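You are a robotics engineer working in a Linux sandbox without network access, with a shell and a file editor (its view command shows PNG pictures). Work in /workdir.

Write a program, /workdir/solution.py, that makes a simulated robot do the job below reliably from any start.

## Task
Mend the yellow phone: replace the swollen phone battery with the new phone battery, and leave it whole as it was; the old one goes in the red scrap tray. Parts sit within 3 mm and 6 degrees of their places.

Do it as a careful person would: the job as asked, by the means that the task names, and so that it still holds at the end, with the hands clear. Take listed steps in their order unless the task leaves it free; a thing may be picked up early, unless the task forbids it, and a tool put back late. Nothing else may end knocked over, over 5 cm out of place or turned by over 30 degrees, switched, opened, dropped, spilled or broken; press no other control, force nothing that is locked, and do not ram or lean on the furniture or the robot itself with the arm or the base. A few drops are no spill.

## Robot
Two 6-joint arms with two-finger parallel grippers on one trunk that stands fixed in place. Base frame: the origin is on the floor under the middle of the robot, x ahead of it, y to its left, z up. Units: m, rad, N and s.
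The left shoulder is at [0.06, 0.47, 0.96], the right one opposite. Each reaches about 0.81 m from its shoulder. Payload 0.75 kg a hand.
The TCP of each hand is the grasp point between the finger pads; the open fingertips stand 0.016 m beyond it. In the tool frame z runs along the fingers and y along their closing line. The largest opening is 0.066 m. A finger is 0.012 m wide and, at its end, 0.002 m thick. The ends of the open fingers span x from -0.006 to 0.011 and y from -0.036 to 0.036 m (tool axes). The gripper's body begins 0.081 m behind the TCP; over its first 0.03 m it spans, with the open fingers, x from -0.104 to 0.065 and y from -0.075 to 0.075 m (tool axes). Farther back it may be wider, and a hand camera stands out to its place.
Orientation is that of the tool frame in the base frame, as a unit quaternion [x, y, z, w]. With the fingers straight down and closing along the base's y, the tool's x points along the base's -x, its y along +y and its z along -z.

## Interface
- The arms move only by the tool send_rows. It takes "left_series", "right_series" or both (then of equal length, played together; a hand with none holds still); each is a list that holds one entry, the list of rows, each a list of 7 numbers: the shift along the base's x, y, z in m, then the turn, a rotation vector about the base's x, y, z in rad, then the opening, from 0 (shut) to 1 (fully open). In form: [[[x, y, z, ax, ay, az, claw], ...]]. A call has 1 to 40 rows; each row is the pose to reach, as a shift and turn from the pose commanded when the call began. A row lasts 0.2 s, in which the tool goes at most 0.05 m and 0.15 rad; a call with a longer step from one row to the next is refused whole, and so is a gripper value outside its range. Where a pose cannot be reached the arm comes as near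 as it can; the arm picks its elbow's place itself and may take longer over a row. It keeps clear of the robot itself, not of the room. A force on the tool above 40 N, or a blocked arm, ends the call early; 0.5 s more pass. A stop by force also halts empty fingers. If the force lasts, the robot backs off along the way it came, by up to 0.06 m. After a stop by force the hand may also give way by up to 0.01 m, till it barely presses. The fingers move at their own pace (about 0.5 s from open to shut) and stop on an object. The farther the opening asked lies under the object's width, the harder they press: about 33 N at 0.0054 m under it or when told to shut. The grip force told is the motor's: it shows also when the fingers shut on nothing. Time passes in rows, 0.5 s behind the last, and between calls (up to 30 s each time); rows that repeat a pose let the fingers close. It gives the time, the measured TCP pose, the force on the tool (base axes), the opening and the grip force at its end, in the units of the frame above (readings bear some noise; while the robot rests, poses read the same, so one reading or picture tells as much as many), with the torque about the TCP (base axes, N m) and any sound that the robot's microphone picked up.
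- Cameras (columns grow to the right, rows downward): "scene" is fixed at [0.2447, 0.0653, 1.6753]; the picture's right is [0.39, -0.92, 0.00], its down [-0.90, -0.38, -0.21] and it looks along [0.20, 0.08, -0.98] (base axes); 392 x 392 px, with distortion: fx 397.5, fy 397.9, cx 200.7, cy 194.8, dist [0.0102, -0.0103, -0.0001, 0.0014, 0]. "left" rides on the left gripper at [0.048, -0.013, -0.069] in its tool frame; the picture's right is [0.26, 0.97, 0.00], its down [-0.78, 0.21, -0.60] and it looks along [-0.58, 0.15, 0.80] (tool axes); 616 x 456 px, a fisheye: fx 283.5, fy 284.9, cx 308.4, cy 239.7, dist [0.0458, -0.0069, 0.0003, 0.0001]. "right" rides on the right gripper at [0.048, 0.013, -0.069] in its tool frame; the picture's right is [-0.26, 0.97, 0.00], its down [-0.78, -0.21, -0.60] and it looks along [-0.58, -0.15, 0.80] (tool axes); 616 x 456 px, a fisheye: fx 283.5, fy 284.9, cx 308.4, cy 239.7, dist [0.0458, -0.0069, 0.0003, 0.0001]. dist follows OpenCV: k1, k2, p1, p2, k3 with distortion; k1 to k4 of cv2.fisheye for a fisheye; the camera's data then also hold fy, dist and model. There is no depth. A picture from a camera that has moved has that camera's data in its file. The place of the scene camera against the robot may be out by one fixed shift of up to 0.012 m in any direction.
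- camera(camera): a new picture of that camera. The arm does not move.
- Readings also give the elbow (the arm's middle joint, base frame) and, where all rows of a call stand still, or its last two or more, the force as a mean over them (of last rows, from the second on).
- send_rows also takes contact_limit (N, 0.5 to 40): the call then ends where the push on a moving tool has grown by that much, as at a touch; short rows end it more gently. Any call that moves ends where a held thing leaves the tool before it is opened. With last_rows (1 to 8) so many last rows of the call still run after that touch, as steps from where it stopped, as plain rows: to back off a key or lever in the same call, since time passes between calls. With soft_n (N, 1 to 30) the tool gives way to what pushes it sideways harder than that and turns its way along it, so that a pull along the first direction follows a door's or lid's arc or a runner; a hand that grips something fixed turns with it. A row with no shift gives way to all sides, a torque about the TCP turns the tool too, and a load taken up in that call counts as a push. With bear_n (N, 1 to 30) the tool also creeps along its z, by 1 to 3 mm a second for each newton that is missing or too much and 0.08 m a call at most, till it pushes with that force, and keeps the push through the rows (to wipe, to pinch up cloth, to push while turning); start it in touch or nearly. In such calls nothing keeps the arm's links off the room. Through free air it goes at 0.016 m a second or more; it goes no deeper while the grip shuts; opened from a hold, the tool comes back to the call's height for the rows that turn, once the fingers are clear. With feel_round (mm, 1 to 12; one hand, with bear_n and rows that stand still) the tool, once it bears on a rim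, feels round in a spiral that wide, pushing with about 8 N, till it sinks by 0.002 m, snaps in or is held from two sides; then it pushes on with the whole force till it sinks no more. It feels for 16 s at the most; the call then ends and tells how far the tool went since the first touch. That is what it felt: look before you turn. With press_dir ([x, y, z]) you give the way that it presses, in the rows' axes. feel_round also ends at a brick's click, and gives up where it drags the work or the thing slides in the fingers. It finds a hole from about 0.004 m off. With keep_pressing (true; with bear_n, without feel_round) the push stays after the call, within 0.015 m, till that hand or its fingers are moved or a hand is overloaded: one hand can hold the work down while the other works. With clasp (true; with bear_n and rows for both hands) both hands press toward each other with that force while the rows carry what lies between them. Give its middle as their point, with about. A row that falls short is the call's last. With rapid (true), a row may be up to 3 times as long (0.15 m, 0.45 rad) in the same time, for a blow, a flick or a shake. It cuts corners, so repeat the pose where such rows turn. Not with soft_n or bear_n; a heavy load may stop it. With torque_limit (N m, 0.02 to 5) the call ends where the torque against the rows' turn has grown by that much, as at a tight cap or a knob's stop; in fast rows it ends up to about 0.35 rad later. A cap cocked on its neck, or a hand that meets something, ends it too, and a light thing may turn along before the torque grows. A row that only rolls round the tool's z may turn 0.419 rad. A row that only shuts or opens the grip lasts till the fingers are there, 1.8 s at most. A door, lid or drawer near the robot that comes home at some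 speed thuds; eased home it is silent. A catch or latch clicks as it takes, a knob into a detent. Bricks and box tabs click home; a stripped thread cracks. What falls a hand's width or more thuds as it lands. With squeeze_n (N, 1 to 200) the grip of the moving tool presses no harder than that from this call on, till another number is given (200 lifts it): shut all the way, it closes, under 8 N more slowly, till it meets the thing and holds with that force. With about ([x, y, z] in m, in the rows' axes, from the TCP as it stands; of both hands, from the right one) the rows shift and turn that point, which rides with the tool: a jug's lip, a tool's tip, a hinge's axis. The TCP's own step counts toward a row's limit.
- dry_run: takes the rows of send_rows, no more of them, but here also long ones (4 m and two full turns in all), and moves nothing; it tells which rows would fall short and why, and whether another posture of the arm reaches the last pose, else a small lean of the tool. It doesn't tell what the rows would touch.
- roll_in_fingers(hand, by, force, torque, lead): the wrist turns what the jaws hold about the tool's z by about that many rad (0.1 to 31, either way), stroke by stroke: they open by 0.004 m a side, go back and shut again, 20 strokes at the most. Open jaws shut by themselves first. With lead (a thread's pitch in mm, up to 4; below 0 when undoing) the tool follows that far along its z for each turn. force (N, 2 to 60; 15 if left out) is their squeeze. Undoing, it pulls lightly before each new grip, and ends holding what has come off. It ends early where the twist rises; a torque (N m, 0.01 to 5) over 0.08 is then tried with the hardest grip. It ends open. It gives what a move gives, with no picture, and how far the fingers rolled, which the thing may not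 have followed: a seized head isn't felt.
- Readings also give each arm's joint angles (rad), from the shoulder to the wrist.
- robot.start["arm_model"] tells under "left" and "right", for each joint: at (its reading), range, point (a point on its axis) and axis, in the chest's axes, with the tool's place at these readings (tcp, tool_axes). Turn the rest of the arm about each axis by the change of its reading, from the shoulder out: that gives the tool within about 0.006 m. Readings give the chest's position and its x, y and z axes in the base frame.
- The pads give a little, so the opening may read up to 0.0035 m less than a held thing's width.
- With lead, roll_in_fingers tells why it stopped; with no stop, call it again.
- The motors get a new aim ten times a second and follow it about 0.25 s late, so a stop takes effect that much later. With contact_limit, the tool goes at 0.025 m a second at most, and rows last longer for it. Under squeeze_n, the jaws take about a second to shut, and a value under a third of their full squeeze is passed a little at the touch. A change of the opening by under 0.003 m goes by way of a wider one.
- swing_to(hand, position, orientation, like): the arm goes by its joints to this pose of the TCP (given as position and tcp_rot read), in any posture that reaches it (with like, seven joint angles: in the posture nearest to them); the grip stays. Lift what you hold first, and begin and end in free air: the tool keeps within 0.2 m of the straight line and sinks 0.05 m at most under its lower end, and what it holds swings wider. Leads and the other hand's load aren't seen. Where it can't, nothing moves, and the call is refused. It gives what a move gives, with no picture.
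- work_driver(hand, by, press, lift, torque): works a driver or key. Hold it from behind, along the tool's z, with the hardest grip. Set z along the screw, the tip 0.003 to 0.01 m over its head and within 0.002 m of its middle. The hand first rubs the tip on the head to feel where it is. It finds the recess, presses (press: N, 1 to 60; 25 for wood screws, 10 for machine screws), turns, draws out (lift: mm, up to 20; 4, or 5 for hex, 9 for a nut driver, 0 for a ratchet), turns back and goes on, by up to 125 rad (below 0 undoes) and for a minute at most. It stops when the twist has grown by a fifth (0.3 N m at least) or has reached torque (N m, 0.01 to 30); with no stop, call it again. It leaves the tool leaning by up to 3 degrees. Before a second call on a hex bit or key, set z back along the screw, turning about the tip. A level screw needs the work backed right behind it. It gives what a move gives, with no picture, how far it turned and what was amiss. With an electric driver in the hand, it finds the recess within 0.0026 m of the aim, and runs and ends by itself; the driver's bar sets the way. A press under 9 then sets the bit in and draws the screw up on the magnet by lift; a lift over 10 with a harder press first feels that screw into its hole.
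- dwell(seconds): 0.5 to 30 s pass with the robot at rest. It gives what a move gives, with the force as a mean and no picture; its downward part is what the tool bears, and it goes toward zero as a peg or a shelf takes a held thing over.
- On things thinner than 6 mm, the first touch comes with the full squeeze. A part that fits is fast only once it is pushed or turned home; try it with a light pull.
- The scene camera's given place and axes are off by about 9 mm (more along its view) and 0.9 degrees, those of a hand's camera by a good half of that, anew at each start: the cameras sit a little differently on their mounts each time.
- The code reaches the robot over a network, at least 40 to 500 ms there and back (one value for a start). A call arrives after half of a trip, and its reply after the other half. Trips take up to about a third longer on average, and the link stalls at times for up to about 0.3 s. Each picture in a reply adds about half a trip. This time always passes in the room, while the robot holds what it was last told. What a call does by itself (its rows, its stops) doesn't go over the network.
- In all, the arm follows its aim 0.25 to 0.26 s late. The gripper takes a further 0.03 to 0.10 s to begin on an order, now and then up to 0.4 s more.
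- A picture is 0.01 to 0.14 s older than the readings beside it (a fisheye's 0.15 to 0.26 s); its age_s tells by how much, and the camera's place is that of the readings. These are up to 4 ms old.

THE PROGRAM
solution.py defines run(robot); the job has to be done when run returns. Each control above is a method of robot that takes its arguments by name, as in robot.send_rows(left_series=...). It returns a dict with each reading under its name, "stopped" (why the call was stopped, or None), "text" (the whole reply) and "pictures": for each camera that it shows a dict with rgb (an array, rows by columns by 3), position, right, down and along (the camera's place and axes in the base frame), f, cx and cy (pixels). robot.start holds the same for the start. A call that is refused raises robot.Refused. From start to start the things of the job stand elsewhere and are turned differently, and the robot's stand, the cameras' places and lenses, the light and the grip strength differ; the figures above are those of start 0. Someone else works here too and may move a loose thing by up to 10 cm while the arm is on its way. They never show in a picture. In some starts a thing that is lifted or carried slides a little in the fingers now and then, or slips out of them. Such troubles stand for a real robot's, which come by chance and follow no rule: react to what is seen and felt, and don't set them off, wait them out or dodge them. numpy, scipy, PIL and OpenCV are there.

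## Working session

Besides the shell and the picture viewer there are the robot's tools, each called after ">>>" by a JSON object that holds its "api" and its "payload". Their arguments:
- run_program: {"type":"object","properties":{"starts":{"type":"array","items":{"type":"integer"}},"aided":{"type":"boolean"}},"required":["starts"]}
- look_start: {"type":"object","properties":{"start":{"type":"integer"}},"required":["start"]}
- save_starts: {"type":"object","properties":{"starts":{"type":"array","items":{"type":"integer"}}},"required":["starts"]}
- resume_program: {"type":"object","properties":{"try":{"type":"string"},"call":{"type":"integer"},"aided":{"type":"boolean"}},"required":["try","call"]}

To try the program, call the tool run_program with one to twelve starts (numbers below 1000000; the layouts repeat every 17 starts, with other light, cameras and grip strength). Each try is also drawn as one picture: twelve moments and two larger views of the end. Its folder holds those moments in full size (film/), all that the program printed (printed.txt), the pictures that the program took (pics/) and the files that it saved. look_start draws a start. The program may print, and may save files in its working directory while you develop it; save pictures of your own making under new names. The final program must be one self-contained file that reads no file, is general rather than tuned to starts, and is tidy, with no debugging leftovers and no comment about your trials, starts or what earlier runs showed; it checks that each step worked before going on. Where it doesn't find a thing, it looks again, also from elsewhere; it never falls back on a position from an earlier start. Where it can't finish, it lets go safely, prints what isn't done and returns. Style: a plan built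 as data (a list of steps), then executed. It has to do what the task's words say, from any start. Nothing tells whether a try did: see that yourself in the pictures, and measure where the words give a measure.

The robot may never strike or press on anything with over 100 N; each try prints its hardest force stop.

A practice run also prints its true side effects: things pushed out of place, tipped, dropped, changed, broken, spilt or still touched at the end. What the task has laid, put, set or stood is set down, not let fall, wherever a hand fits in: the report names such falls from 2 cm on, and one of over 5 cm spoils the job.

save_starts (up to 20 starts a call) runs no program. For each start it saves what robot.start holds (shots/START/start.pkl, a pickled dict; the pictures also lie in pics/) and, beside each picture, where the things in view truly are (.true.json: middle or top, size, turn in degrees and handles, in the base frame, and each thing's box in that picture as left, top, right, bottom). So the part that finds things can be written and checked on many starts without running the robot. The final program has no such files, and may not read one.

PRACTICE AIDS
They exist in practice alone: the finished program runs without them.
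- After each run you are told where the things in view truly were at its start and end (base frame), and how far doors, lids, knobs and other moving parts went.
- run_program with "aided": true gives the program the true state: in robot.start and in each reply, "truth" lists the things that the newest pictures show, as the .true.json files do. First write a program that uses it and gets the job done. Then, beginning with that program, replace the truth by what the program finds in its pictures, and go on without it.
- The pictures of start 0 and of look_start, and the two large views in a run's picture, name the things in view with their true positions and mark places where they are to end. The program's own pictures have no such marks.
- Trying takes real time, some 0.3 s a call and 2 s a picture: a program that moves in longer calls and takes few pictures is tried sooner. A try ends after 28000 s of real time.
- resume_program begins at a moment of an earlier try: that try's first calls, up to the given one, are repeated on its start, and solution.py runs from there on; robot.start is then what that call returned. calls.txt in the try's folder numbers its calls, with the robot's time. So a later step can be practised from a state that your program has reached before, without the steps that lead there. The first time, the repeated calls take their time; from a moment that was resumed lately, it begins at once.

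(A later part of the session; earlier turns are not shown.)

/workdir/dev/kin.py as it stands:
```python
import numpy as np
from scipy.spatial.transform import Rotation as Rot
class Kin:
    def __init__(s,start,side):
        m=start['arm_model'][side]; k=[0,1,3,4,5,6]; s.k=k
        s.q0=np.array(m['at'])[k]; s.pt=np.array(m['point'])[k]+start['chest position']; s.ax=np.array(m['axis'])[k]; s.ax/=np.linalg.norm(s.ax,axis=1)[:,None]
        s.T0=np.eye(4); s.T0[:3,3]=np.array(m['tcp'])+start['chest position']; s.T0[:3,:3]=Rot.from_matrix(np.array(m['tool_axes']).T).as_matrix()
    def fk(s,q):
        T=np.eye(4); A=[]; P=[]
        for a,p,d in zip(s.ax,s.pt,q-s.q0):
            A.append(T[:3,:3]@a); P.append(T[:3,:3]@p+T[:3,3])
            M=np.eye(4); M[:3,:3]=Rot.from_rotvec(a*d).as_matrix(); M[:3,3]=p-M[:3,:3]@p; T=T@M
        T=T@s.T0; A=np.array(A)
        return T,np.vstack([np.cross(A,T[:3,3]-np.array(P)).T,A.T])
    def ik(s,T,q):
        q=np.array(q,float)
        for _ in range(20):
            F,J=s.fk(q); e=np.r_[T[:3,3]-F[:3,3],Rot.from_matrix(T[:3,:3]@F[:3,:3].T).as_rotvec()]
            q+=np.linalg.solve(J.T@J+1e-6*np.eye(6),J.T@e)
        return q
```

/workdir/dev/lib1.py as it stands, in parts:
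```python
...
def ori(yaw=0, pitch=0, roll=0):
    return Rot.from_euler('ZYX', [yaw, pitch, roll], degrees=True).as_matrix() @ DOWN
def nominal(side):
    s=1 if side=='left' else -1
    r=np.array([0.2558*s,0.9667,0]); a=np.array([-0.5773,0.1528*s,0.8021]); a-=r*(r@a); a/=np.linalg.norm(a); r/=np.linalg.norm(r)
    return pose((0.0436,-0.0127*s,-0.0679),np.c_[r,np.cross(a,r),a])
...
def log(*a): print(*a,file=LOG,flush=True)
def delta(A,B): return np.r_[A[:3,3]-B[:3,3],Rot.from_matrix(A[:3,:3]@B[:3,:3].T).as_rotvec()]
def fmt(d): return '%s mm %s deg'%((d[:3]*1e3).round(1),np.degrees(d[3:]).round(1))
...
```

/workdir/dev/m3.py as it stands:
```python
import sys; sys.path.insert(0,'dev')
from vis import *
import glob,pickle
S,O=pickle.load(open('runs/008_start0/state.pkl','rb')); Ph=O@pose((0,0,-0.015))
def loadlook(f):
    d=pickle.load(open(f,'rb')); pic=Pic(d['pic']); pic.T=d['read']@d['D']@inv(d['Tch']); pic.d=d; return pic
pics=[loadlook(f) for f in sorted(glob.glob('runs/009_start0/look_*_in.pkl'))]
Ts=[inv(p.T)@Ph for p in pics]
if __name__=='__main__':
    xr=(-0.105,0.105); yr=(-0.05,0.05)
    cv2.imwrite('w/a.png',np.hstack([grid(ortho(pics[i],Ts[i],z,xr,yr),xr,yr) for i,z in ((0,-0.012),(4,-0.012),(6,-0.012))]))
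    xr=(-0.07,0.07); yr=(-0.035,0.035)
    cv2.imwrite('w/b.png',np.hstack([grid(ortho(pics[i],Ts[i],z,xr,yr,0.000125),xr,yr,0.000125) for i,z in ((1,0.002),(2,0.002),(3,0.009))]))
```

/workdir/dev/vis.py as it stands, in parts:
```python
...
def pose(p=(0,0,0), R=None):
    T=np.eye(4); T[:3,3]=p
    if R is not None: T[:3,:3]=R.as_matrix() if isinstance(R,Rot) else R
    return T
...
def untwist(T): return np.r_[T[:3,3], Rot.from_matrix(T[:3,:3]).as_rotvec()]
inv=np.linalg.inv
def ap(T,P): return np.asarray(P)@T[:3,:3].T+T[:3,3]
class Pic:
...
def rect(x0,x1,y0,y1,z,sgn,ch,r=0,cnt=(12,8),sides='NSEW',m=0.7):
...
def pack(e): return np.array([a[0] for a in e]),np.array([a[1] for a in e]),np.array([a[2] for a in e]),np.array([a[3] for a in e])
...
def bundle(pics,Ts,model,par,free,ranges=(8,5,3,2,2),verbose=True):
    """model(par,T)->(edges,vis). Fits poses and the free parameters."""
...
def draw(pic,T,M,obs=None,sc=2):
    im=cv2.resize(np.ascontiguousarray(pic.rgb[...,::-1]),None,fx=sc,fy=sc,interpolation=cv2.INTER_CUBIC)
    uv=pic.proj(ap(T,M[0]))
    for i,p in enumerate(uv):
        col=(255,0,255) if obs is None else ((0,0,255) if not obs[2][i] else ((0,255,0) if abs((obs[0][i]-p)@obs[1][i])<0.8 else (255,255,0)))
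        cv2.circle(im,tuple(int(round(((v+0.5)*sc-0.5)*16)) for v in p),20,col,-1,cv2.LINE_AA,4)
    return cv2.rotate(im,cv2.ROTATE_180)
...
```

View /workdir/w/m.png

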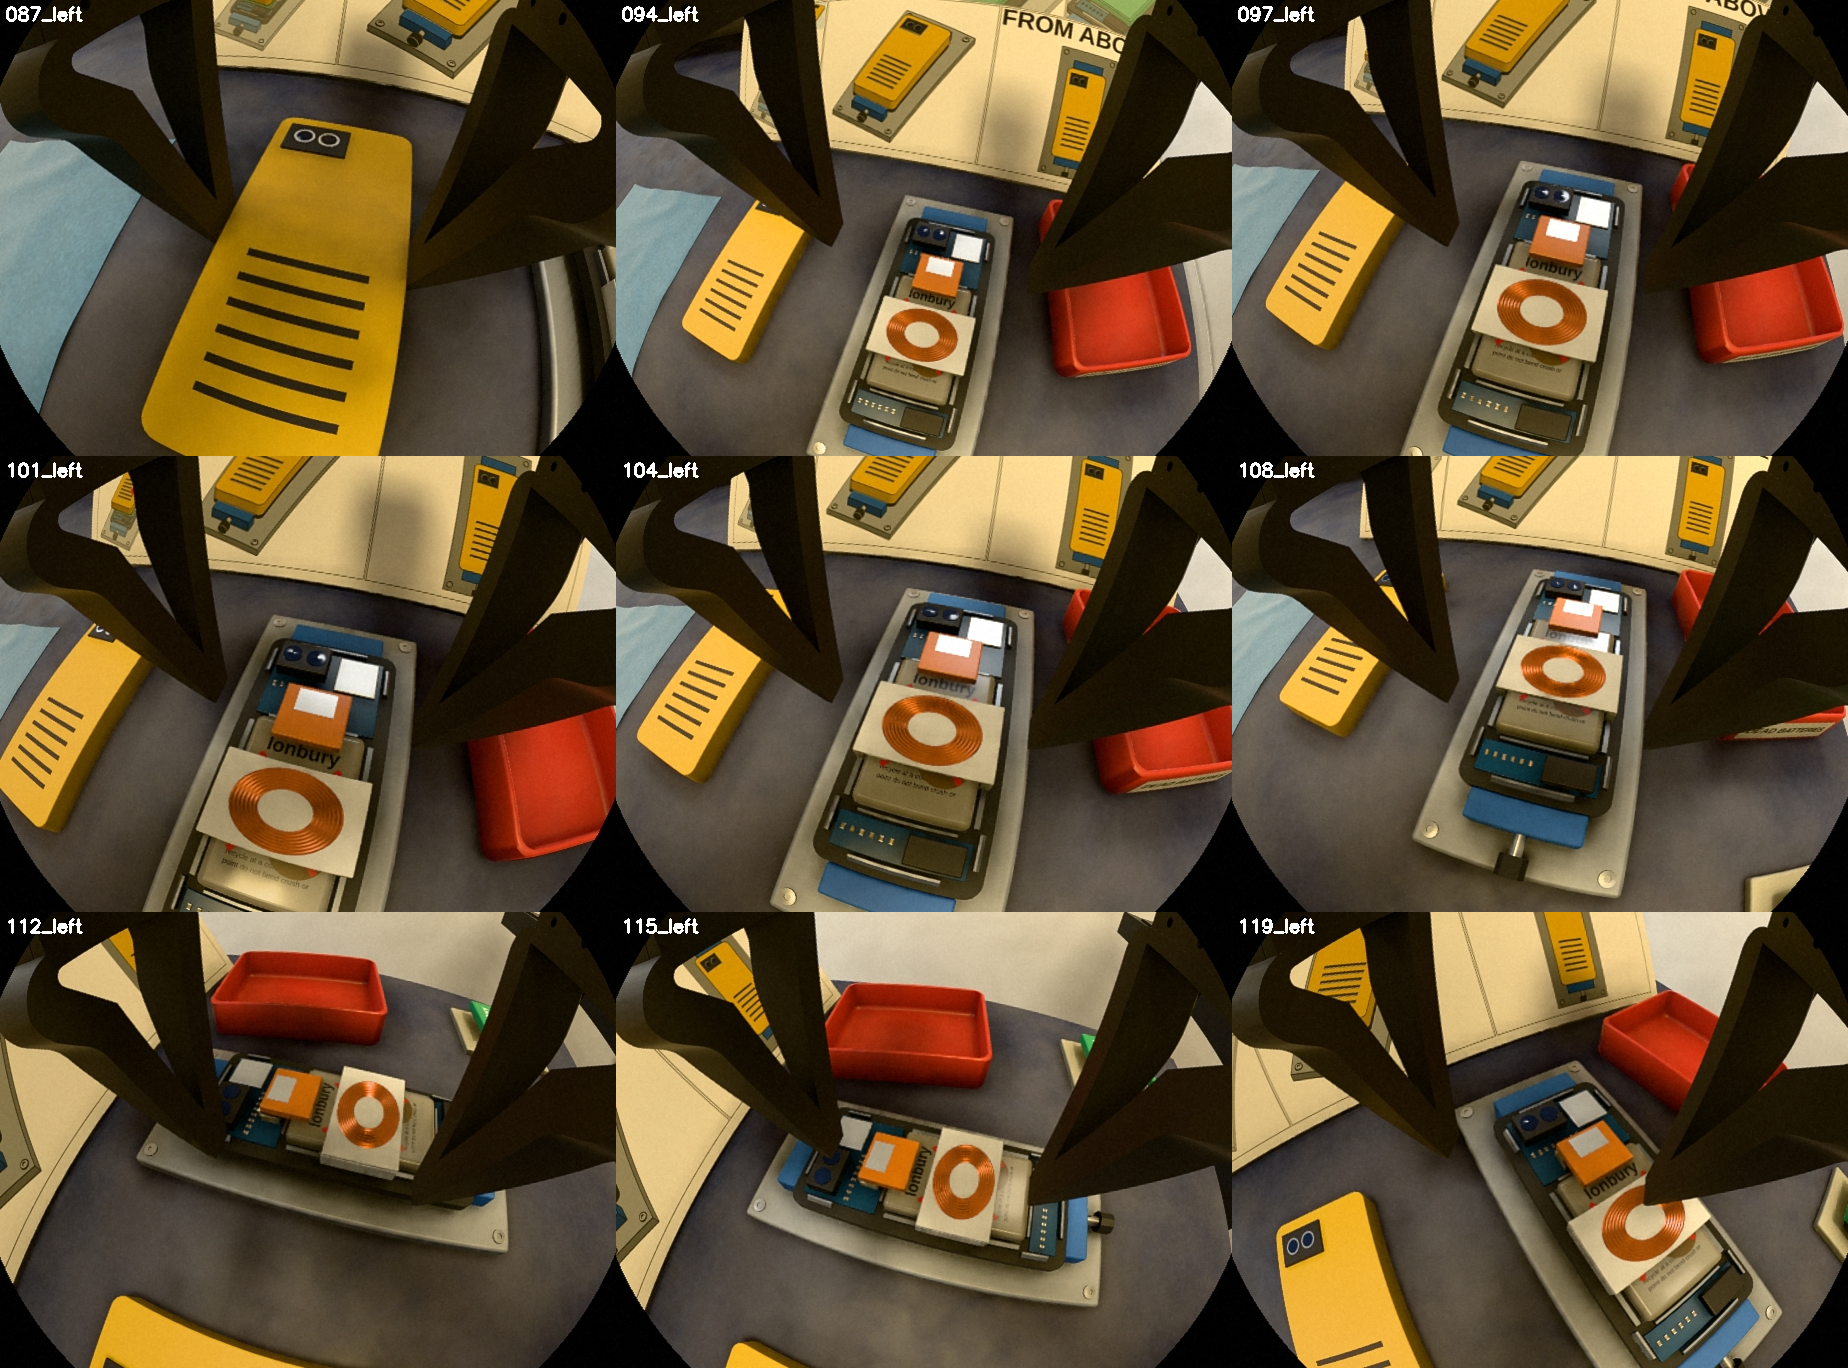

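View /workdir/w/b.png

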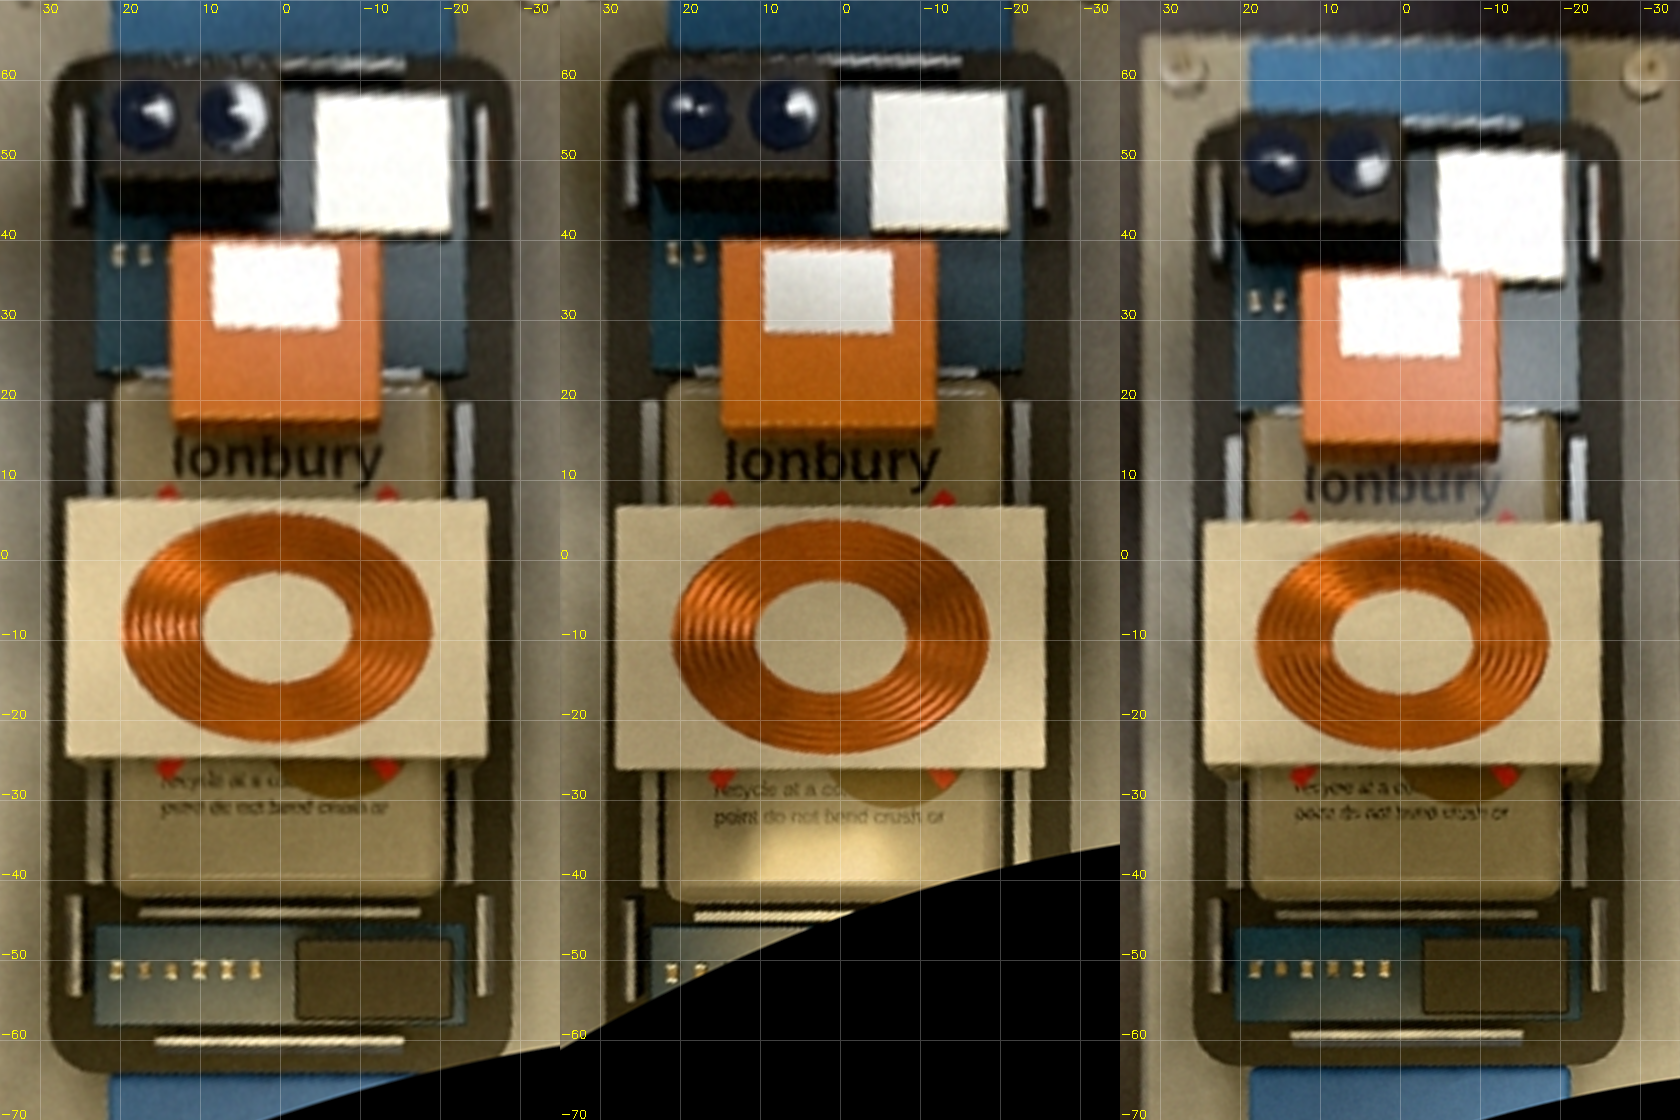

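```bash
cd /workdir; cat >> dev/vis.py <<'EOF'
def box(x0,x1,y0,y1,z0,z1,m=0):
    return np.array([[1,0,0,x1+m],[-1,0,0,m-x0],[0,1,0,y1+m],[0,-1,0,m-y0],[0,0,1,z1+m],[0,0,-1,m-z0]],float)*[1,1,1,1e-3]
def fingers(gap,m=1.2):
    h=gap*500; out=[]
    for s in (-1,1):
        out.append(np.array([[0,0,1,16+m],[1,0,0.205,4.74+m+0.205*16],[-1,0,0.361,4.74+m+0.361*16],[0,-s,-0.1,-h+m-1.6],[0,s,0.436,h+2.15+m+0.436*16]])*[1,1,1,1e-3])
    return out
def hidden(P,solids,eps=0.001):
    """P in camera frame; solids: (T cam<-solid, planes)"""
    out=np.zeros(len(P),bool); L=np.linalg.norm(P,axis=1)
    for T,pl in solids:
        n=pl[:,:3]@T[:3,:3].T; d=pl[:,3]+n@T[:3,3]; a=P@n.T
        t=d/np.where(abs(a)<1e-12,1e-12,a)
        hi=np.where(a>=0,t,np.inf).min(1); lo=np.maximum(np.where(a<0,t,0).max(1),0)
        out|=(lo<hi)&(lo<1-eps/L)
    return out
def ellipse(cx,a,b,z,sgn,ch,cnt=20):
    e=[]
    for t in (np.arange(cnt)+0.5)*2*np.pi/cnt:
        tg=np.array([-a*np.sin(t),b*np.cos(t),0]); tg/=np.linalg.norm(tg)
        e.append((np.array([cx+a*np.cos(t),b*np.sin(t),z])/1000,tg,sgn*np.array([tg[1],-tg[0],0]),ch))
    return e
EOF
cat > dev/m4.py <<'EOF'
import sys; sys.path.insert(0,'dev')
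from m3 import *
def model(p):
    e=rect(-p['px'],p['px'],-p['py'],p['py'],p['pz'],1,'log',cnt=(24,10),m=5)
    e+=rect(-64,64,-p['by'],p['by'],p['bz'],-1,'log',cnt=(20,8),m=8,sides='EW')
    for s in (-1,1):
        x0,x1=sorted((s*p['jx0'],s*p['jx1']))
        e+=rect(x0,x1,-p['jy'],p['jy'],p['jz'],1,'b',cnt=(4,10),m=1.5)
    e+=rect(p['sx0'],p['sx1'],p['sy0'],p['sy1'],p['sz'],1,'log',cnt=(5,5),m=1.5)
    e+=rect(p['cx']-p['cl'],p['cx']+p['cl'],-p['cw'],p['cw'],9,1,'log',cnt=(8,10),m=1.5)
    e+=ellipse(p['cx'],p['a0'],p['b0'],p['rz'],1,'r')+ellipse(p['cx'],p['a1'],p['b1'],p['rz'],-1,'r',12)
    e+=rect(p['ox0'],p['ox1'],-p['oy'],p['oy'],p['oz'],1,'r',cnt=(6,8),m=1.5,sides='EW')
    e+=rect(p['wx0'],p['wx1'],-p['wy'],p['wy'],p['wz'],-1,'r',cnt=(4,6),m=1.5,sides='EWS')
    return e
def vis(par,pic,T,M):
    sol=[(pic.d['Tch'],f) for f in fingers(pic.d['gap'])]+[(T,b) for b in (box(-63,63,-28,28,-10,-0.5),box(-26,4,-24.5,24.5,0,8.7),box(11.5,32.5,-12,12,3,10.5),box(42,58,0,22,0,9))]
    return ~hidden(ap(T,M[0]),sol)
model.vis=vis
par=dict(px=92,py=42,pz=-12,by=29,bz=0,jx0=64,jx1=75,jy=22,jz=-2,sx0=41,sx1=58.5,sy0=-21,sy1=-4,sz=2,cx=-11,cl=15,cw=24.5,a0=13.5,b0=18,a1=6.7,b1=8.8,rz=9.2,ox0=11.5,ox1=32.5,oy=12,oz=11,wx0=22,wx1=32,wy=7.5,wz=11.2)
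if __name__=='__main__':
    free=[k for k in par if k not in ('cx','cw','ox0','ox1')]
    T2,p2,obs=bundle(pics,Ts,model,par,[],(8,5))
    T2,p2,obs=bundle(pics,T2,model,p2,free,(6,4,3,2))
    for T,U in zip(Ts,T2): print((untwist(inv(T)@U)*1000).round(1))
    pickle.dump((T2,p2),open('w/m4.pkl','wb'))
    M=pack(model(p2))
    cv2.imwrite('w/a.png',np.vstack([np.hstack([draw(pics[i],T2[i],M,obs[i])[200:,230:1030] for i in r]) for r in ((1,3),(6,7))]))
EOF
time python dev/m4.py
```

```text
mad 0.439 [244, 238, 212, 240, 253, 108, 173, 215] {}
mad 0.133 [244, 242, 217, 244, 255, 89, 215, 219] {'px': 91.59, 'py': 41.61, 'pz': -12.66, 'by': 29.01, 'bz': -0.14, 'jx0': 64.09, 'jx1': 75.26, 'jy': 21.78, 'jz': -0.63, 'sx0': 39.03, 'sx1': 56.41, 'sy0': -22.53, 'sy1': -4.17, 'sz': 3.31, 'cl': 14.92, 'a0': 13.22, 'b0': 17.81, 'a1': 6.4, 'b1': 8.64, 'rz': 9.19, 'oy': 12.06, 'oz': 10.94, 'wx0': 22.16, 'wx1': 32.55, 'wy': 7.13, 'wz': 11.58}
[-0.4 -0.2  1.5  5.9  4.2 -1.5]
[-0.2 -0.2  1.6  6.   3.6 -1.6]
[0.2 0.2 1.9 8.4 4.  0. ]
[-0.  -0.3  1.5  7.7  3.   1.8]
[-0.5 -1.   1.3  6.2  2.7  4.5]
[ -1.9  -0.4   1.9 -57.7 -43.7   0.7]
[ -0.7  -4.7   1.8 -23.1 -47.9  -1.4]
[ -0.   -1.7   0.7   2.6 -27.9  -1.6]
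real	0m6.236s
user	0m10.071s
sys	0m0.243s
```

View /workdir/w/a.png

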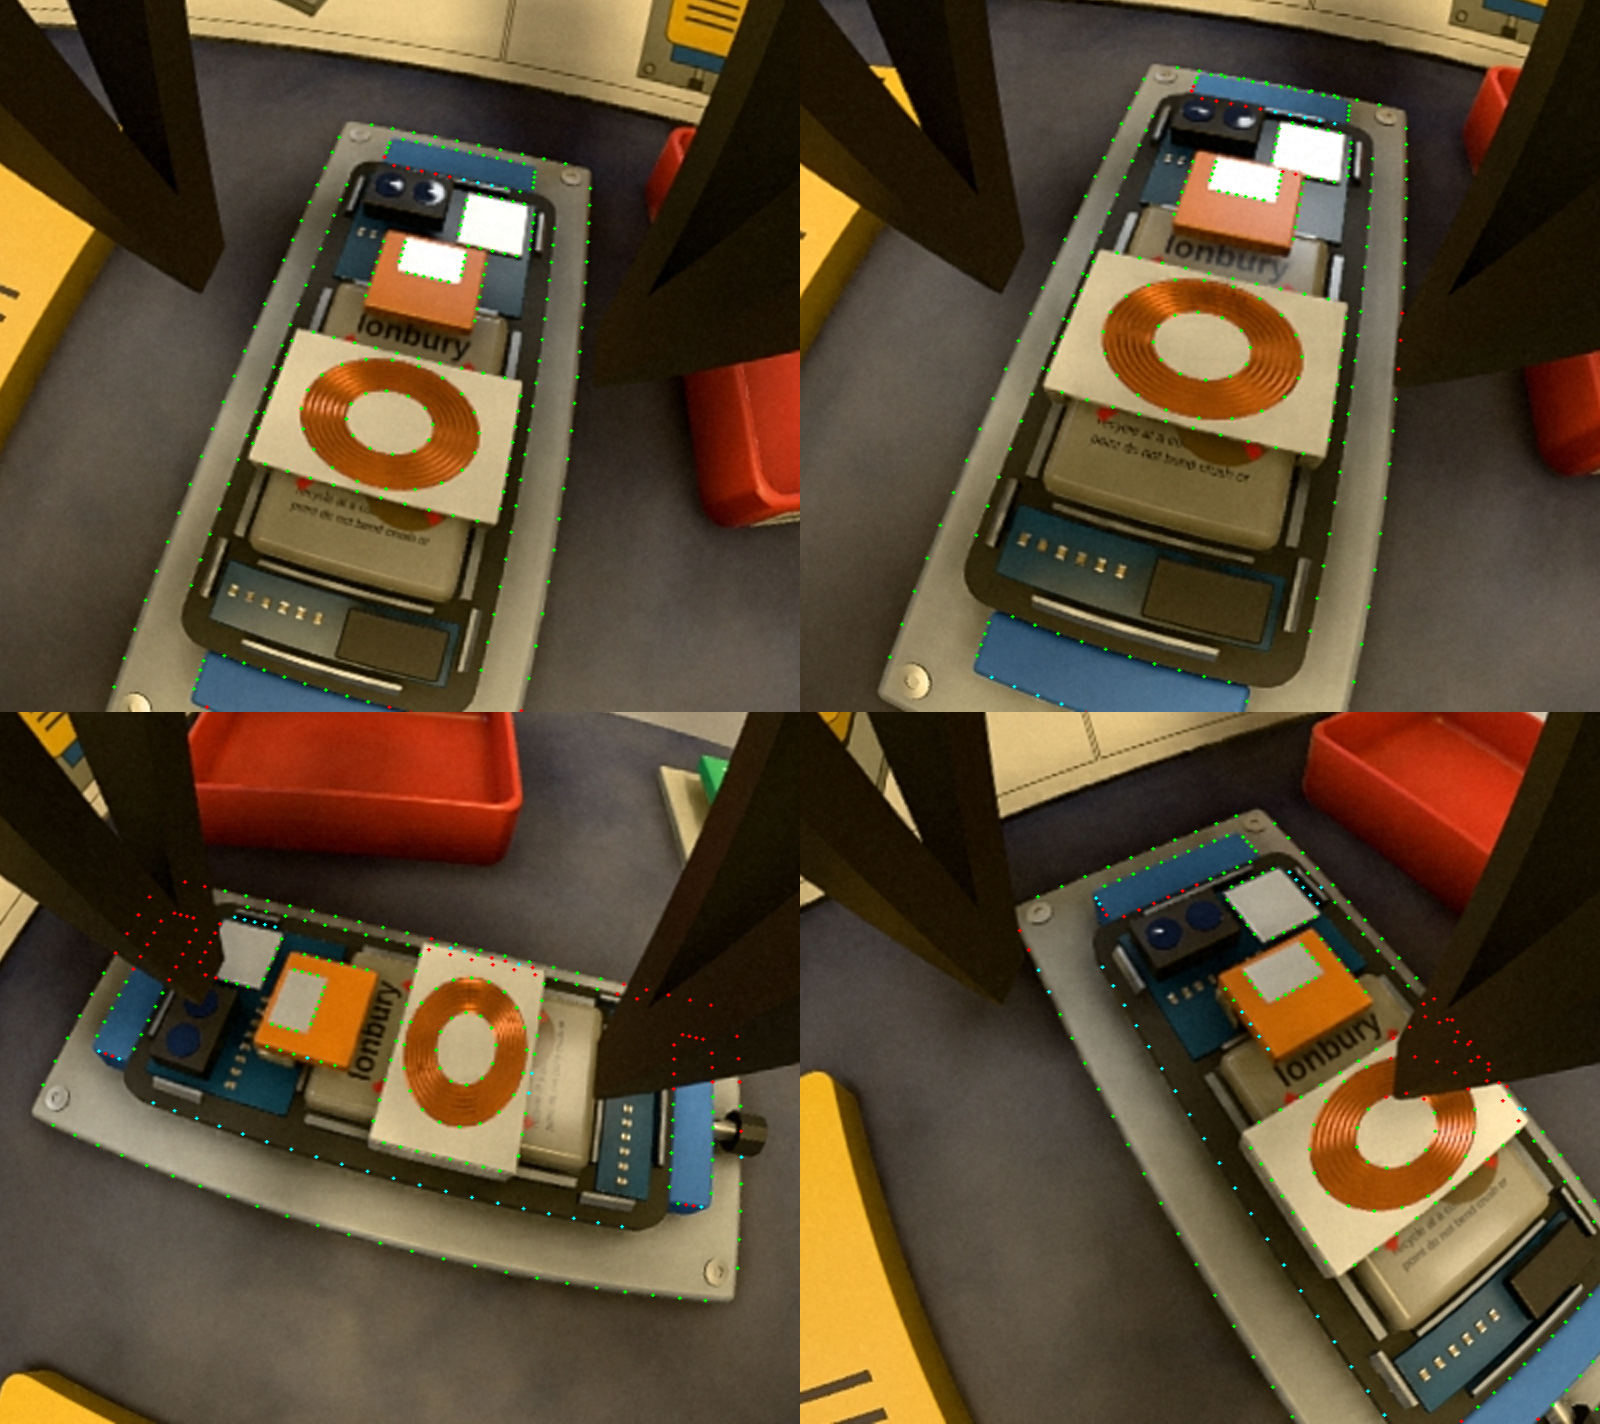

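```bash
cd /workdir; cat > dev/lib2.py <<'EOF'
import sys, pickle, os
sys.path.insert(0,'/workdir/dev')
from vis import *
from lib1 import ori, nominal, calibrate, log, delta, fmt, hand_at
SHOULDER=np.array([0.06,0.47,0.96])
class Arm:
    def __init__(s,robot,side):
        s.r=robot; s.side=side; s.take(robot.start)
        s.claw=min(1.0,s.gap/0.066); s.D=np.eye(4); s.Tch=inv(nominal(side)); s.k=0; s.heard=[]
    def take(s,r):
        s.last=r; k=s.side
        s.read=pose(r[k+'_position'],Rot.from_quat(r[k+'_tcp_rot'])); s.gap=r[k+'_finger_gap']; s.F=np.array(r[k+'_ft_force']); s.tq=np.array(r[k+'_wrist_torque'])
    @property
    def T(s): return s.read@s.D
    def send(s,ds,**kw):
        rows=[[float(x) for x in d]+[float(s.claw)] for d in ds]
        s.take(s.r.send_rows(**{s.side+'_series':[rows]},**kw))
        extra=[l for l in s.last['text'].split('\n') if not l.startswith(('left','right','chest','t:'))]
        if extra or s.last['stopped']: log('   !',s.last['stopped'],extra)
    def path(s,pts,speed=0.03,**kw):
        rows=[]; a=np.zeros(6)
        for b in pts:
            n=max(1,int(np.ceil(max(np.linalg.norm((b-a)[:3])/speed,np.linalg.norm((b-a)[3:])/0.1))))
            rows+=[a+(b-a)*(i+1)/n for i in range(n)]; a=b
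        s.send(rows,**kw)
    def move(s,T,speed=0.03):
        s.path([delta(T,s.T)],speed)
    def hook(s,T,turn=True):
        d=delta(T,s.T)
        if not turn: d[3:]=0
        out=np.r_[(T[:3,3]-SHOULDER)[:2],0]; out/=np.linalg.norm(out); side=np.cross([0,0,1],out)
        h=lambda o,t,u:d+np.r_[(out*o+side*t+np.array([0,0,u]))/1000,0,0,0]
        s.path([h(4.5,7,28),h(2,3,15),h(0.5,0.7,6),h(0,0,2),d])
    def settle(s,T,tol=0.0004,n=4):
        for i in range(n):
            d=delta(s.T,T)
            s.hook(T,turn=np.linalg.norm(d[3:])>0.012); d=delta(s.T,T)
            log('  hook',i,fmt(d),s.F,s.last['t'])
            if np.linalg.norm(d[:2])<tol and abs(d[2])<0.002 and np.linalg.norm(d[3:])<0.015: break
    def down(s,dz,step=0.003,**kw):
        s.path([np.array([0,0,-dz,0,0,0])],step,**kw)
    def grip(s,w,rows=3,**kw):
        s.claw=w/0.066; s.send([np.zeros(6)]*rows,**kw); log('grip',w,s.gap,s.last[s.side+'_finger_force'],s.F)
    def look(s,tag=''):
        r=s.r.camera(camera=s.side); d=r['pictures'][s.side]; s.k+=1; s.take(r)
        pickle.dump(dict(pic=d,read=s.read,D=s.D,Tch=s.Tch,gap=s.gap,truth=r.get('truth')),open('look_%02d_%s.pkl'%(s.k,tag),'wb'))
        s.truth=r.get('truth'); pic=Pic(d); pic.T=s.T@inv(s.Tch); pic.d=dict(Tch=s.Tch,gap=s.gap); return pic
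    def level(s,Tco):
        n=(s.T@inv(s.Tch)@Tco)[:3,2]; R=Rot.from_rotvec(np.cross(n,[0,0,1.])).as_matrix(); A=s.read[:3,:3]
        s.D=pose(R=A.T@R@A@s.D[:3,:3]); return s.T@inv(s.Tch)@Tco
    def state(s): return {k:getattr(s,k) for k in ('claw','D','Tch')}
EOF
cat > dev/e5.py <<'EOF'
def run(robot):
    L = Arm(robot, 'left'); R = Arm(robot, 'right')
    R.move(pose([0.3, -0.2, 1.0], ori()))
    for p in ([0.495,0.138,0.84],[0.545,0.188,0.84],[0.45,0.27,0.82],[0.38,0.05,0.83]):
        T=pose(p,ori()); log(p)
        L.settle(T,tol=0.0002,n=4)
        robot.dwell(seconds=1.0); L.take(robot.dwell(seconds=0.5)); log('  wait',fmt(delta(L.T,T)))
        for k in range(4): L.down(0.005); log('  down',fmt(delta(L.T,T)),L.F)
EOF
cat dev/lib2.py dev/e5.py > solution.py
```

```text
(no output)
```

>>> {"api": "run_program", "payload": {"starts": [1,2], "aided": true}}

```text
start 1: the program ran to its end; ended at 58 s after 41 calls; force stops 0; side effects: none; picture: runs/013_start1/film.png
truly, at the start (base frame, m): new phone battery middle [0.403, 0.015, 0.778], turned -116.0 degrees; phone back cover middle [0.495, 0.138, 0.787], turned -90.0 degrees; red scrap tray top [0.545, 0.008, 0.764], turned -90.0 degrees; battery rest middle [0.403, 0.015, 0.767], turned -116.0 degrees; red scrap tray middle [0.545, 0.008, 0.774], turned -90.0 degrees; microfibre cloth middle [0.447, 0.432, 0.761], its own corners [[0.548, 0.352, 0.761], [0.529, 0.528, 0.761], [0.352, 0.51, 0.761], [0.371, 0.334, 0.761]], 100% lying open; phone repair leaflet middle [0.736, 0.227, 0.893], turned -96.0 degrees
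truly, at the end (base frame, m): new phone battery middle [0.403, 0.015, 0.778], turned -116.0 degrees; phone back cover middle [0.495, 0.138, 0.787], turned -90.0 degrees; red scrap tray top [0.545, 0.008, 0.764], turned -90.0 degrees; battery rest middle [0.403, 0.015, 0.767], turned -116.0 degrees; red scrap tray middle [0.545, 0.008, 0.774], turned -90.0 degrees; phone repair leaflet middle [0.736, 0.227, 0.893], turned -96.0 degrees; microfibre cloth middle [0.447, 0.432, 0.761], its own corners [[0.548, 0.352, 0.761], [0.529, 0.528, 0.761], [0.352, 0.51, 0.761], [0.371, 0.334, 0.761]], 100% lying open

start 2: the program ran to its end; ended at 72 s after 41 calls; force stops 0; side effects: none; picture: runs/013_start2/film.png
truly, at the start (base frame, m): new phone battery middle [0.377, -0.011, 0.778], turned -87.0 degrees; phone back cover middle [0.495, 0.138, 0.787], turned -90.0 degrees; red scrap tray top [0.541, 0.004, 0.764], turned -93.0 degrees; battery rest middle [0.377, -0.011, 0.767], turned -87.0 degrees; red scrap tray middle [0.541, 0.004, 0.774], turned -93.0 degrees; microfibre cloth middle [0.447, 0.432, 0.761], its own corners [[0.547, 0.352, 0.761], [0.528, 0.528, 0.761], [0.352, 0.51, 0.761], [0.371, 0.334, 0.761]], 100% lying open
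truly, at the end (base frame, m): new phone battery middle [0.377, -0.011, 0.778], turned -87.0 degrees; phone back cover middle [0.495, 0.138, 0.787], turned -90.0 degrees; red scrap tray top [0.541, 0.004, 0.764], turned -93.0 degrees; battery rest middle [0.377, -0.011, 0.767], turned -87.0 degrees; red scrap tray middle [0.541, 0.004, 0.774], turned -93.0 degrees; microfibre cloth middle [0.447, 0.432, 0.761], its own corners [[0.547, 0.352, 0.761], [0.528, 0.528, 0.761], [0.352, 0.51, 0.761], [0.371, 0.334, 0.761]], 100% lying open; phone repair leaflet middle [0.758, 0.216, 0.893], turned -87.0 degrees
```

```bash
cd /workdir; cat runs/013_start1/log.txt; cat runs/013_start2/log.txt
```

```text
[0.495, 0.138, 0.84]
  hook 0 [1.7 2.9 2. ] mm [-0.3 -0.3 -0.2] deg [ 0.7 -1.3  1. ] 4.4
  hook 1 [ 0.2 -0.1  0.1] mm [-0.3 -0.3 -0.3] deg [ 0.7 -0.7  1.7] 5.9
  hook 2 [1.  0.  1.6] mm [-0.3 -0.3 -0.2] deg [ 0.9 -0.1  0.8] 7.5
  hook 3 [-1.7  1.5 -4.2] mm [-0.2 -0.1 -0.2] deg [ 1.7 -1.1  0.5] 9.1
  wait [-2.1  1.5 -4.6] mm [-0.2  0.  -0.3] deg
  down [-1.7  1.  -5.9] mm [-0.3 -0.2 -0.2] deg [ 0.9 -0.9  1. ]
  down [ -2.    1.  -10.6] mm [-0.5 -0.5 -0.2] deg [ 0.7 -1.5  1. ]
  down [ -2.1   0.5 -17.1] mm [-0.5 -0.3 -0.2] deg [ 1.1 -1.1  1.1]
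  down [ -1.6   0.  -21.3] mm [-0.3 -0.5 -0.2] deg [1.3 0.6 1.1]
[0.545, 0.188, 0.84]
  hook 0 [0.1 0.3 0.8] mm [-0.5 -0.3  0. ] deg [-0.1  0.4  0.3] 17.9
  hook 1 [-1.2 -1.7 -1.2] mm [-0.3 -0.3 -0.1] deg [0.6 0.5 0.1] 19.4
  hook 2 [ 0.9  1.4 -0.7] mm [-0.3 -0.3  0. ] deg [ 0.6 -0.1  1.5] 21.2
  hook 3 [-0.7 -0.2 -1.8] mm [-0.3 -0.2  0. ] deg [0.6 0.7 1.2] 22.8
  wait [-1.   0.1 -2.5] mm [-0.3 -0.1 -0.1] deg
  down [-1.4 -0.9 -5.2] mm [-0.5 -0.2  0. ] deg [ 1.9 -1.   0.7]
  down [-1.8 -0.9 -9.8] mm [-0.5 -0.2  0. ] deg [-0.9  0.5  0.7]
  down [ -1.9  -1.2 -14.5] mm [-0.5 -0.2  0. ] deg [ 1.1 -1.   0.7]
  down [ -2.3  -0.7 -20.7] mm [-0.2  0.   0. ] deg [-0.7  1.5  1. ]
[0.45, 0.27, 0.82]
  hook 0 [ 1.2 -0.4  2.8] mm [-0.5 -0.5 -0.1] deg [1.  0.2 1. ] 31.7
  hook 1 [-0.2 -0.2  0.2] mm [-0.5 -0.5  0. ] deg [ 0.3 -0.1  0.6] 33.3
  hook 2 [ 1.  -0.4  1.7] mm [-0.5 -0.5  0. ] deg [0.6 0.1 0.7] 34.9
  hook 3 [ 0.1 -0.1 -0.8] mm [-0.5 -0.5  0. ] deg [ 0.6 -0.3  1.2] 36.5
  wait [-0.4 -0.1 -1.3] mm [-0.5 -0.5 -0.1] deg
  down [-1.  -0.2 -5.6] mm [-0.5 -0.5 -0.1] deg [ 0.4 -0.1  0.7]
  down [ -0.5  -0.3 -11.7] mm [-0.5 -0.5 -0.1] deg [0.1 0.4 0.8]
  down [ -0.8  -0.1 -15.7] mm [-0.5 -0.5 -0.1] deg [0.3 0.3 0.4]
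  down [ -1.   -0.1 -20.2] mm [-0.5 -0.5 -0.1] deg [-0.2 -1.1  1.4]
[0.38, 0.05, 0.83]
  hook 0 [ 1.2  2.  -1.8] mm [-0.2 -0.5  0. ] deg [ 0.3 -0.1  1.2] 46.0
  hook 1 [ 1.4 -1.4 -0.2] mm [-0.3 -0.5  0. ] deg [ 0.3 -0.1  1.6] 47.8
  hook 2 [-1.5  2.5 -6.1] mm [0.3 0.  0. ] deg [ 2.2 -2.  -0.1] 49.4
  hook 3 [ 0.  -1.5  3.2] mm [ 0.  -0.2  0. ] deg [ 1.3 -1.7  0.4] 51.2
  wait [-0.4 -1.3  2. ] mm [ 0.1 -0.2  0. ] deg
  down [ 0.1 -2.1  0.8] mm [-0.2 -0.3  0. ] deg [ 0.3 -0.2  1.9]
  down [ 0.3 -2.  -4.1] mm [-0.3 -0.5  0. ] deg [0.7 0.1 1. ]
  down [ 0.1 -2.1 -9.8] mm [-0.2 -0.3  0. ] deg [0.6 1.3 1.2]
  down [  0.   -2.  -13.6] mm [-0.3 -0.5  0. ] deg [-0.5 -0.7  1.5]
[0.495, 0.138, 0.84]
  hook 0 [-0.8  3.6  0.3] mm [-0.3 -0.3  0.1] deg [ 0.9 -1.1  0.5] 5.8
  hook 1 [ 2.3 -0.7  0.9] mm [-0.3 -0.3  0. ] deg [0.9 0.  0.7] 7.7
  hook 2 [-2.1  1.6 -8. ] mm [0.1 0.3 0.1] deg [ 2.6 -2.6  0.8] 9.6
  hook 3 [-1.2 -0.2  1.5] mm [0.2 0.3 0.1] deg [ 1.  -1.   0.4] 11.6
  wait [-1.5 -0.4  1.4] mm [0.2 0.3 0. ] deg
  down [-0.4 -1.2 -0.8] mm [-0.1  0.1  0.1] deg [ 2.2 -3.   0.4]
  down [-0.4 -1.2 -3.9] mm [-0.2 -0.2  0.1] deg [ 2.  -0.7  0.1]
  down [-0.3 -1.3 -6.3] mm [-0.3 -0.3  0.1] deg [ 0.9 -0.2  0.5]
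  down [ -1.1  -1.  -13.5] mm [-0.1  0.   0.1] deg [-0.5  0.4  1.7]
[0.545, 0.188, 0.84]
  hook 0 [1.2 0.2 1.1] mm [-0.3 -0.2  0.2] deg [0.6 0.4 1.5] 22.6
  hook 1 [1.3 0.  0.7] mm [-0.3 -0.3  0.2] deg [ 0.3 -1.1  0.4] 24.5
  hook 2 [-0.1 -0.1 -2.4] mm [-0.2  0.   0.1] deg [ 1.8 -0.3  0.7] 26.4
  hook 3 [-4.6  2.  -9.2] mm [0.2 0.8 0.1] deg [ 1.8 -1.   0.3] 28.5
  wait [-4.8  1.8 -9. ] mm [0.2 0.8 0.1] deg
  down [-4.1  1.3 -9.2] mm [0.1 0.5 0.1] deg [ 0.3 -0.8 -0.4]
  down [ -2.5   0.3 -10.1] mm [-0.2  0.   0.1] deg [ 1.6 -0.5  0.5]
  down [ -2.7   0.2 -13.6] mm [-0.3 -0.2  0.1] deg [ 0.2 -0.2  1.4]
  down [ -2.6   0.2 -19.1] mm [-0.2  0.   0.1] deg [-0.1  0.2  0.2]
[0.45, 0.27, 0.82]
  hook 0 [ 2.  -0.6  4.6] mm [-0.5 -0.3  0. ] deg [2.5 0.2 0.4] 39.6
  hook 1 [-0.2  0.4 -1.4] mm [-0.5 -0.2  0. ] deg [0.4 0.6 1.4] 41.5
  hook 2 [ 0.5 -0.3  0.3] mm [-0.5 -0.5  0. ] deg [ 0.8 -0.2  1. ] 43.6
  hook 3 [-1.4 -0.3  1.1] mm [-0.5 -0.5  0. ] deg [ 0.4 -0.4  1.7] 45.4
  wait [-1.9 -0.4  0.6] mm [-0.5 -0.5  0. ] deg
  down [-1.2 -0.6 -5.4] mm [-0.5 -0.5  0. ] deg [ 1.6 -0.2  0.7]
  down [ -1.   -0.7 -10.4] mm [-0.5 -0.2  0. ] deg [-0.2  0.5  1.1]
  down [ -0.7  -1.  -13.8] mm [-0.5 -0.5  0. ] deg [ 0.8 -0.6  1.3]
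  down [ -0.8  -0.9 -19.5] mm [-0.5 -0.3  0. ] deg [ 0.9 -0.5  0.2]
[0.38, 0.05, 0.83]
  hook 0 [ 0.3  1.9 -3.2] mm [-0.2 -0.2  0.1] deg [-0.1 -0.4  0.5] 57.2
  hook 1 [-0.1 -1.4  1.5] mm [-0.2 -0.3  0.1] deg [ 0.1 -0.3  0.2] 59.3
  hook 2 [-0.3  1.  -2.2] mm [-0.2 -0.2  0.1] deg [ 1.8 -1.7  0.9] 61.1
  hook 3 [ 0.6 -0.4  1.1] mm [-0.2 -0.3  0.1] deg [ 0.6 -0.2  1.9] 63.3
  wait [ 0.1 -0.2  0.5] mm [-0.1 -0.2  0.1] deg
  down [ 0.3 -0.5 -4. ] mm [-0.2 -0.2  0.1] deg [-0.7  0.3  0.4]
  down [ 0.1 -0.5 -9.2] mm [-0.2 -0.3  0.1] deg [ 0.3 -0.3  1.1]
  down [  0.3  -0.7 -13.7] mm [-0.2 -0.3  0.1] deg [0.8 0.2 1.4]
  down [  0.8  -1.2 -17.7] mm [-0.3 -0.3  0.1] deg [ 0.4 -1.6  0.9]
```

```bash
cd /workdir; cat > dev/e5.py <<'EOF'
def run(robot):
    L = Arm(robot, 'left'); R = Arm(robot, 'right')
    R.move(pose([0.3, -0.2, 1.0], ori()))
    T=pose([0.495,0.138,0.84],ori())
    L.settle(T,n=2)
    out=np.r_[(T[:3,3]-SHOULDER)[:2],0]; out/=np.linalg.norm(out); side=np.cross([0,0,1],out)
    h=lambda o,t,u:np.r_[(out*o+side*t+np.array([0,0,u]))/1000,0,0,0]
    def rep(tag):
        d=delta(L.T,T); log(tag,(np.array([d[:3]@out,d[:3]@side,d[2]])*1000).round(1),np.degrees(d[3:]).round(1),L.F)
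    for n in (8,16,32):
        for k in range(5):
            L.send([h(4.5,7,24)]*2+[h(4.5,7,24)*(1-(i+1)/n) for i in range(n)]); rep(n)
    for k in range(5):
        L.send([h(4.5,7,24)]*2+[h(4.5,7,24)*(1-(i+1)/16)**2 for i in range(16)]); rep('quad')
    for k in range(12):
        L.send([h(0,0,-(i+1)*0.5) for i in range(4)]); rep('down')
    for k in range(14):
        L.send([h(0,-(i+1)*0.25,0) for i in range(2)]); rep('side')
    for k in range(14):
        L.send([h(-(i+1)*0.25,0,-(i+1)*0.5) for i in range(2)]); rep('in')
EOF
cat dev/lib2.py dev/e5.py > solution.py
```

```text
(no output)
```

>>> {"api": "run_program", "payload": {"starts": [2], "aided": true}}

```text
start 2: the program ran to its end; ended at 163 s after 63 calls; force stops 0; side effects: none; picture: runs/014_start2/film.png
truly, at the start (base frame, m): new phone battery middle [0.377, -0.011, 0.778], turned -87.0 degrees; phone back cover middle [0.495, 0.138, 0.787], turned -90.0 degrees; red scrap tray top [0.541, 0.004, 0.764], turned -93.0 degrees; battery rest middle [0.377, -0.011, 0.767], turned -87.0 degrees; red scrap tray middle [0.541, 0.004, 0.774], turned -93.0 degrees; microfibre cloth middle [0.447, 0.432, 0.761], its own corners [[0.547, 0.352, 0.761], [0.528, 0.528, 0.761], [0.352, 0.51, 0.761], [0.371, 0.334, 0.761]], 100% lying open
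truly, at the end (base frame, m): new phone battery middle [0.377, -0.011, 0.778], turned -87.0 degrees; phone back cover middle [0.495, 0.138, 0.787], turned -90.0 degrees; red scrap tray top [0.541, 0.004, 0.764], turned -93.0 degrees; red scrap tray middle [0.541, 0.004, 0.774], turned -93.0 degrees; battery rest middle [0.377, -0.011, 0.767], turned -87.0 degrees; phone repair leaflet middle [0.758, 0.216, 0.893], turned -87.0 degrees; microfibre cloth middle [0.447, 0.432, 0.761], its own corners [[0.547, 0.352, 0.761], [0.528, 0.528, 0.761], [0.352, 0.51, 0.761], [0.371, 0.334, 0.761]], 100% lying open
```

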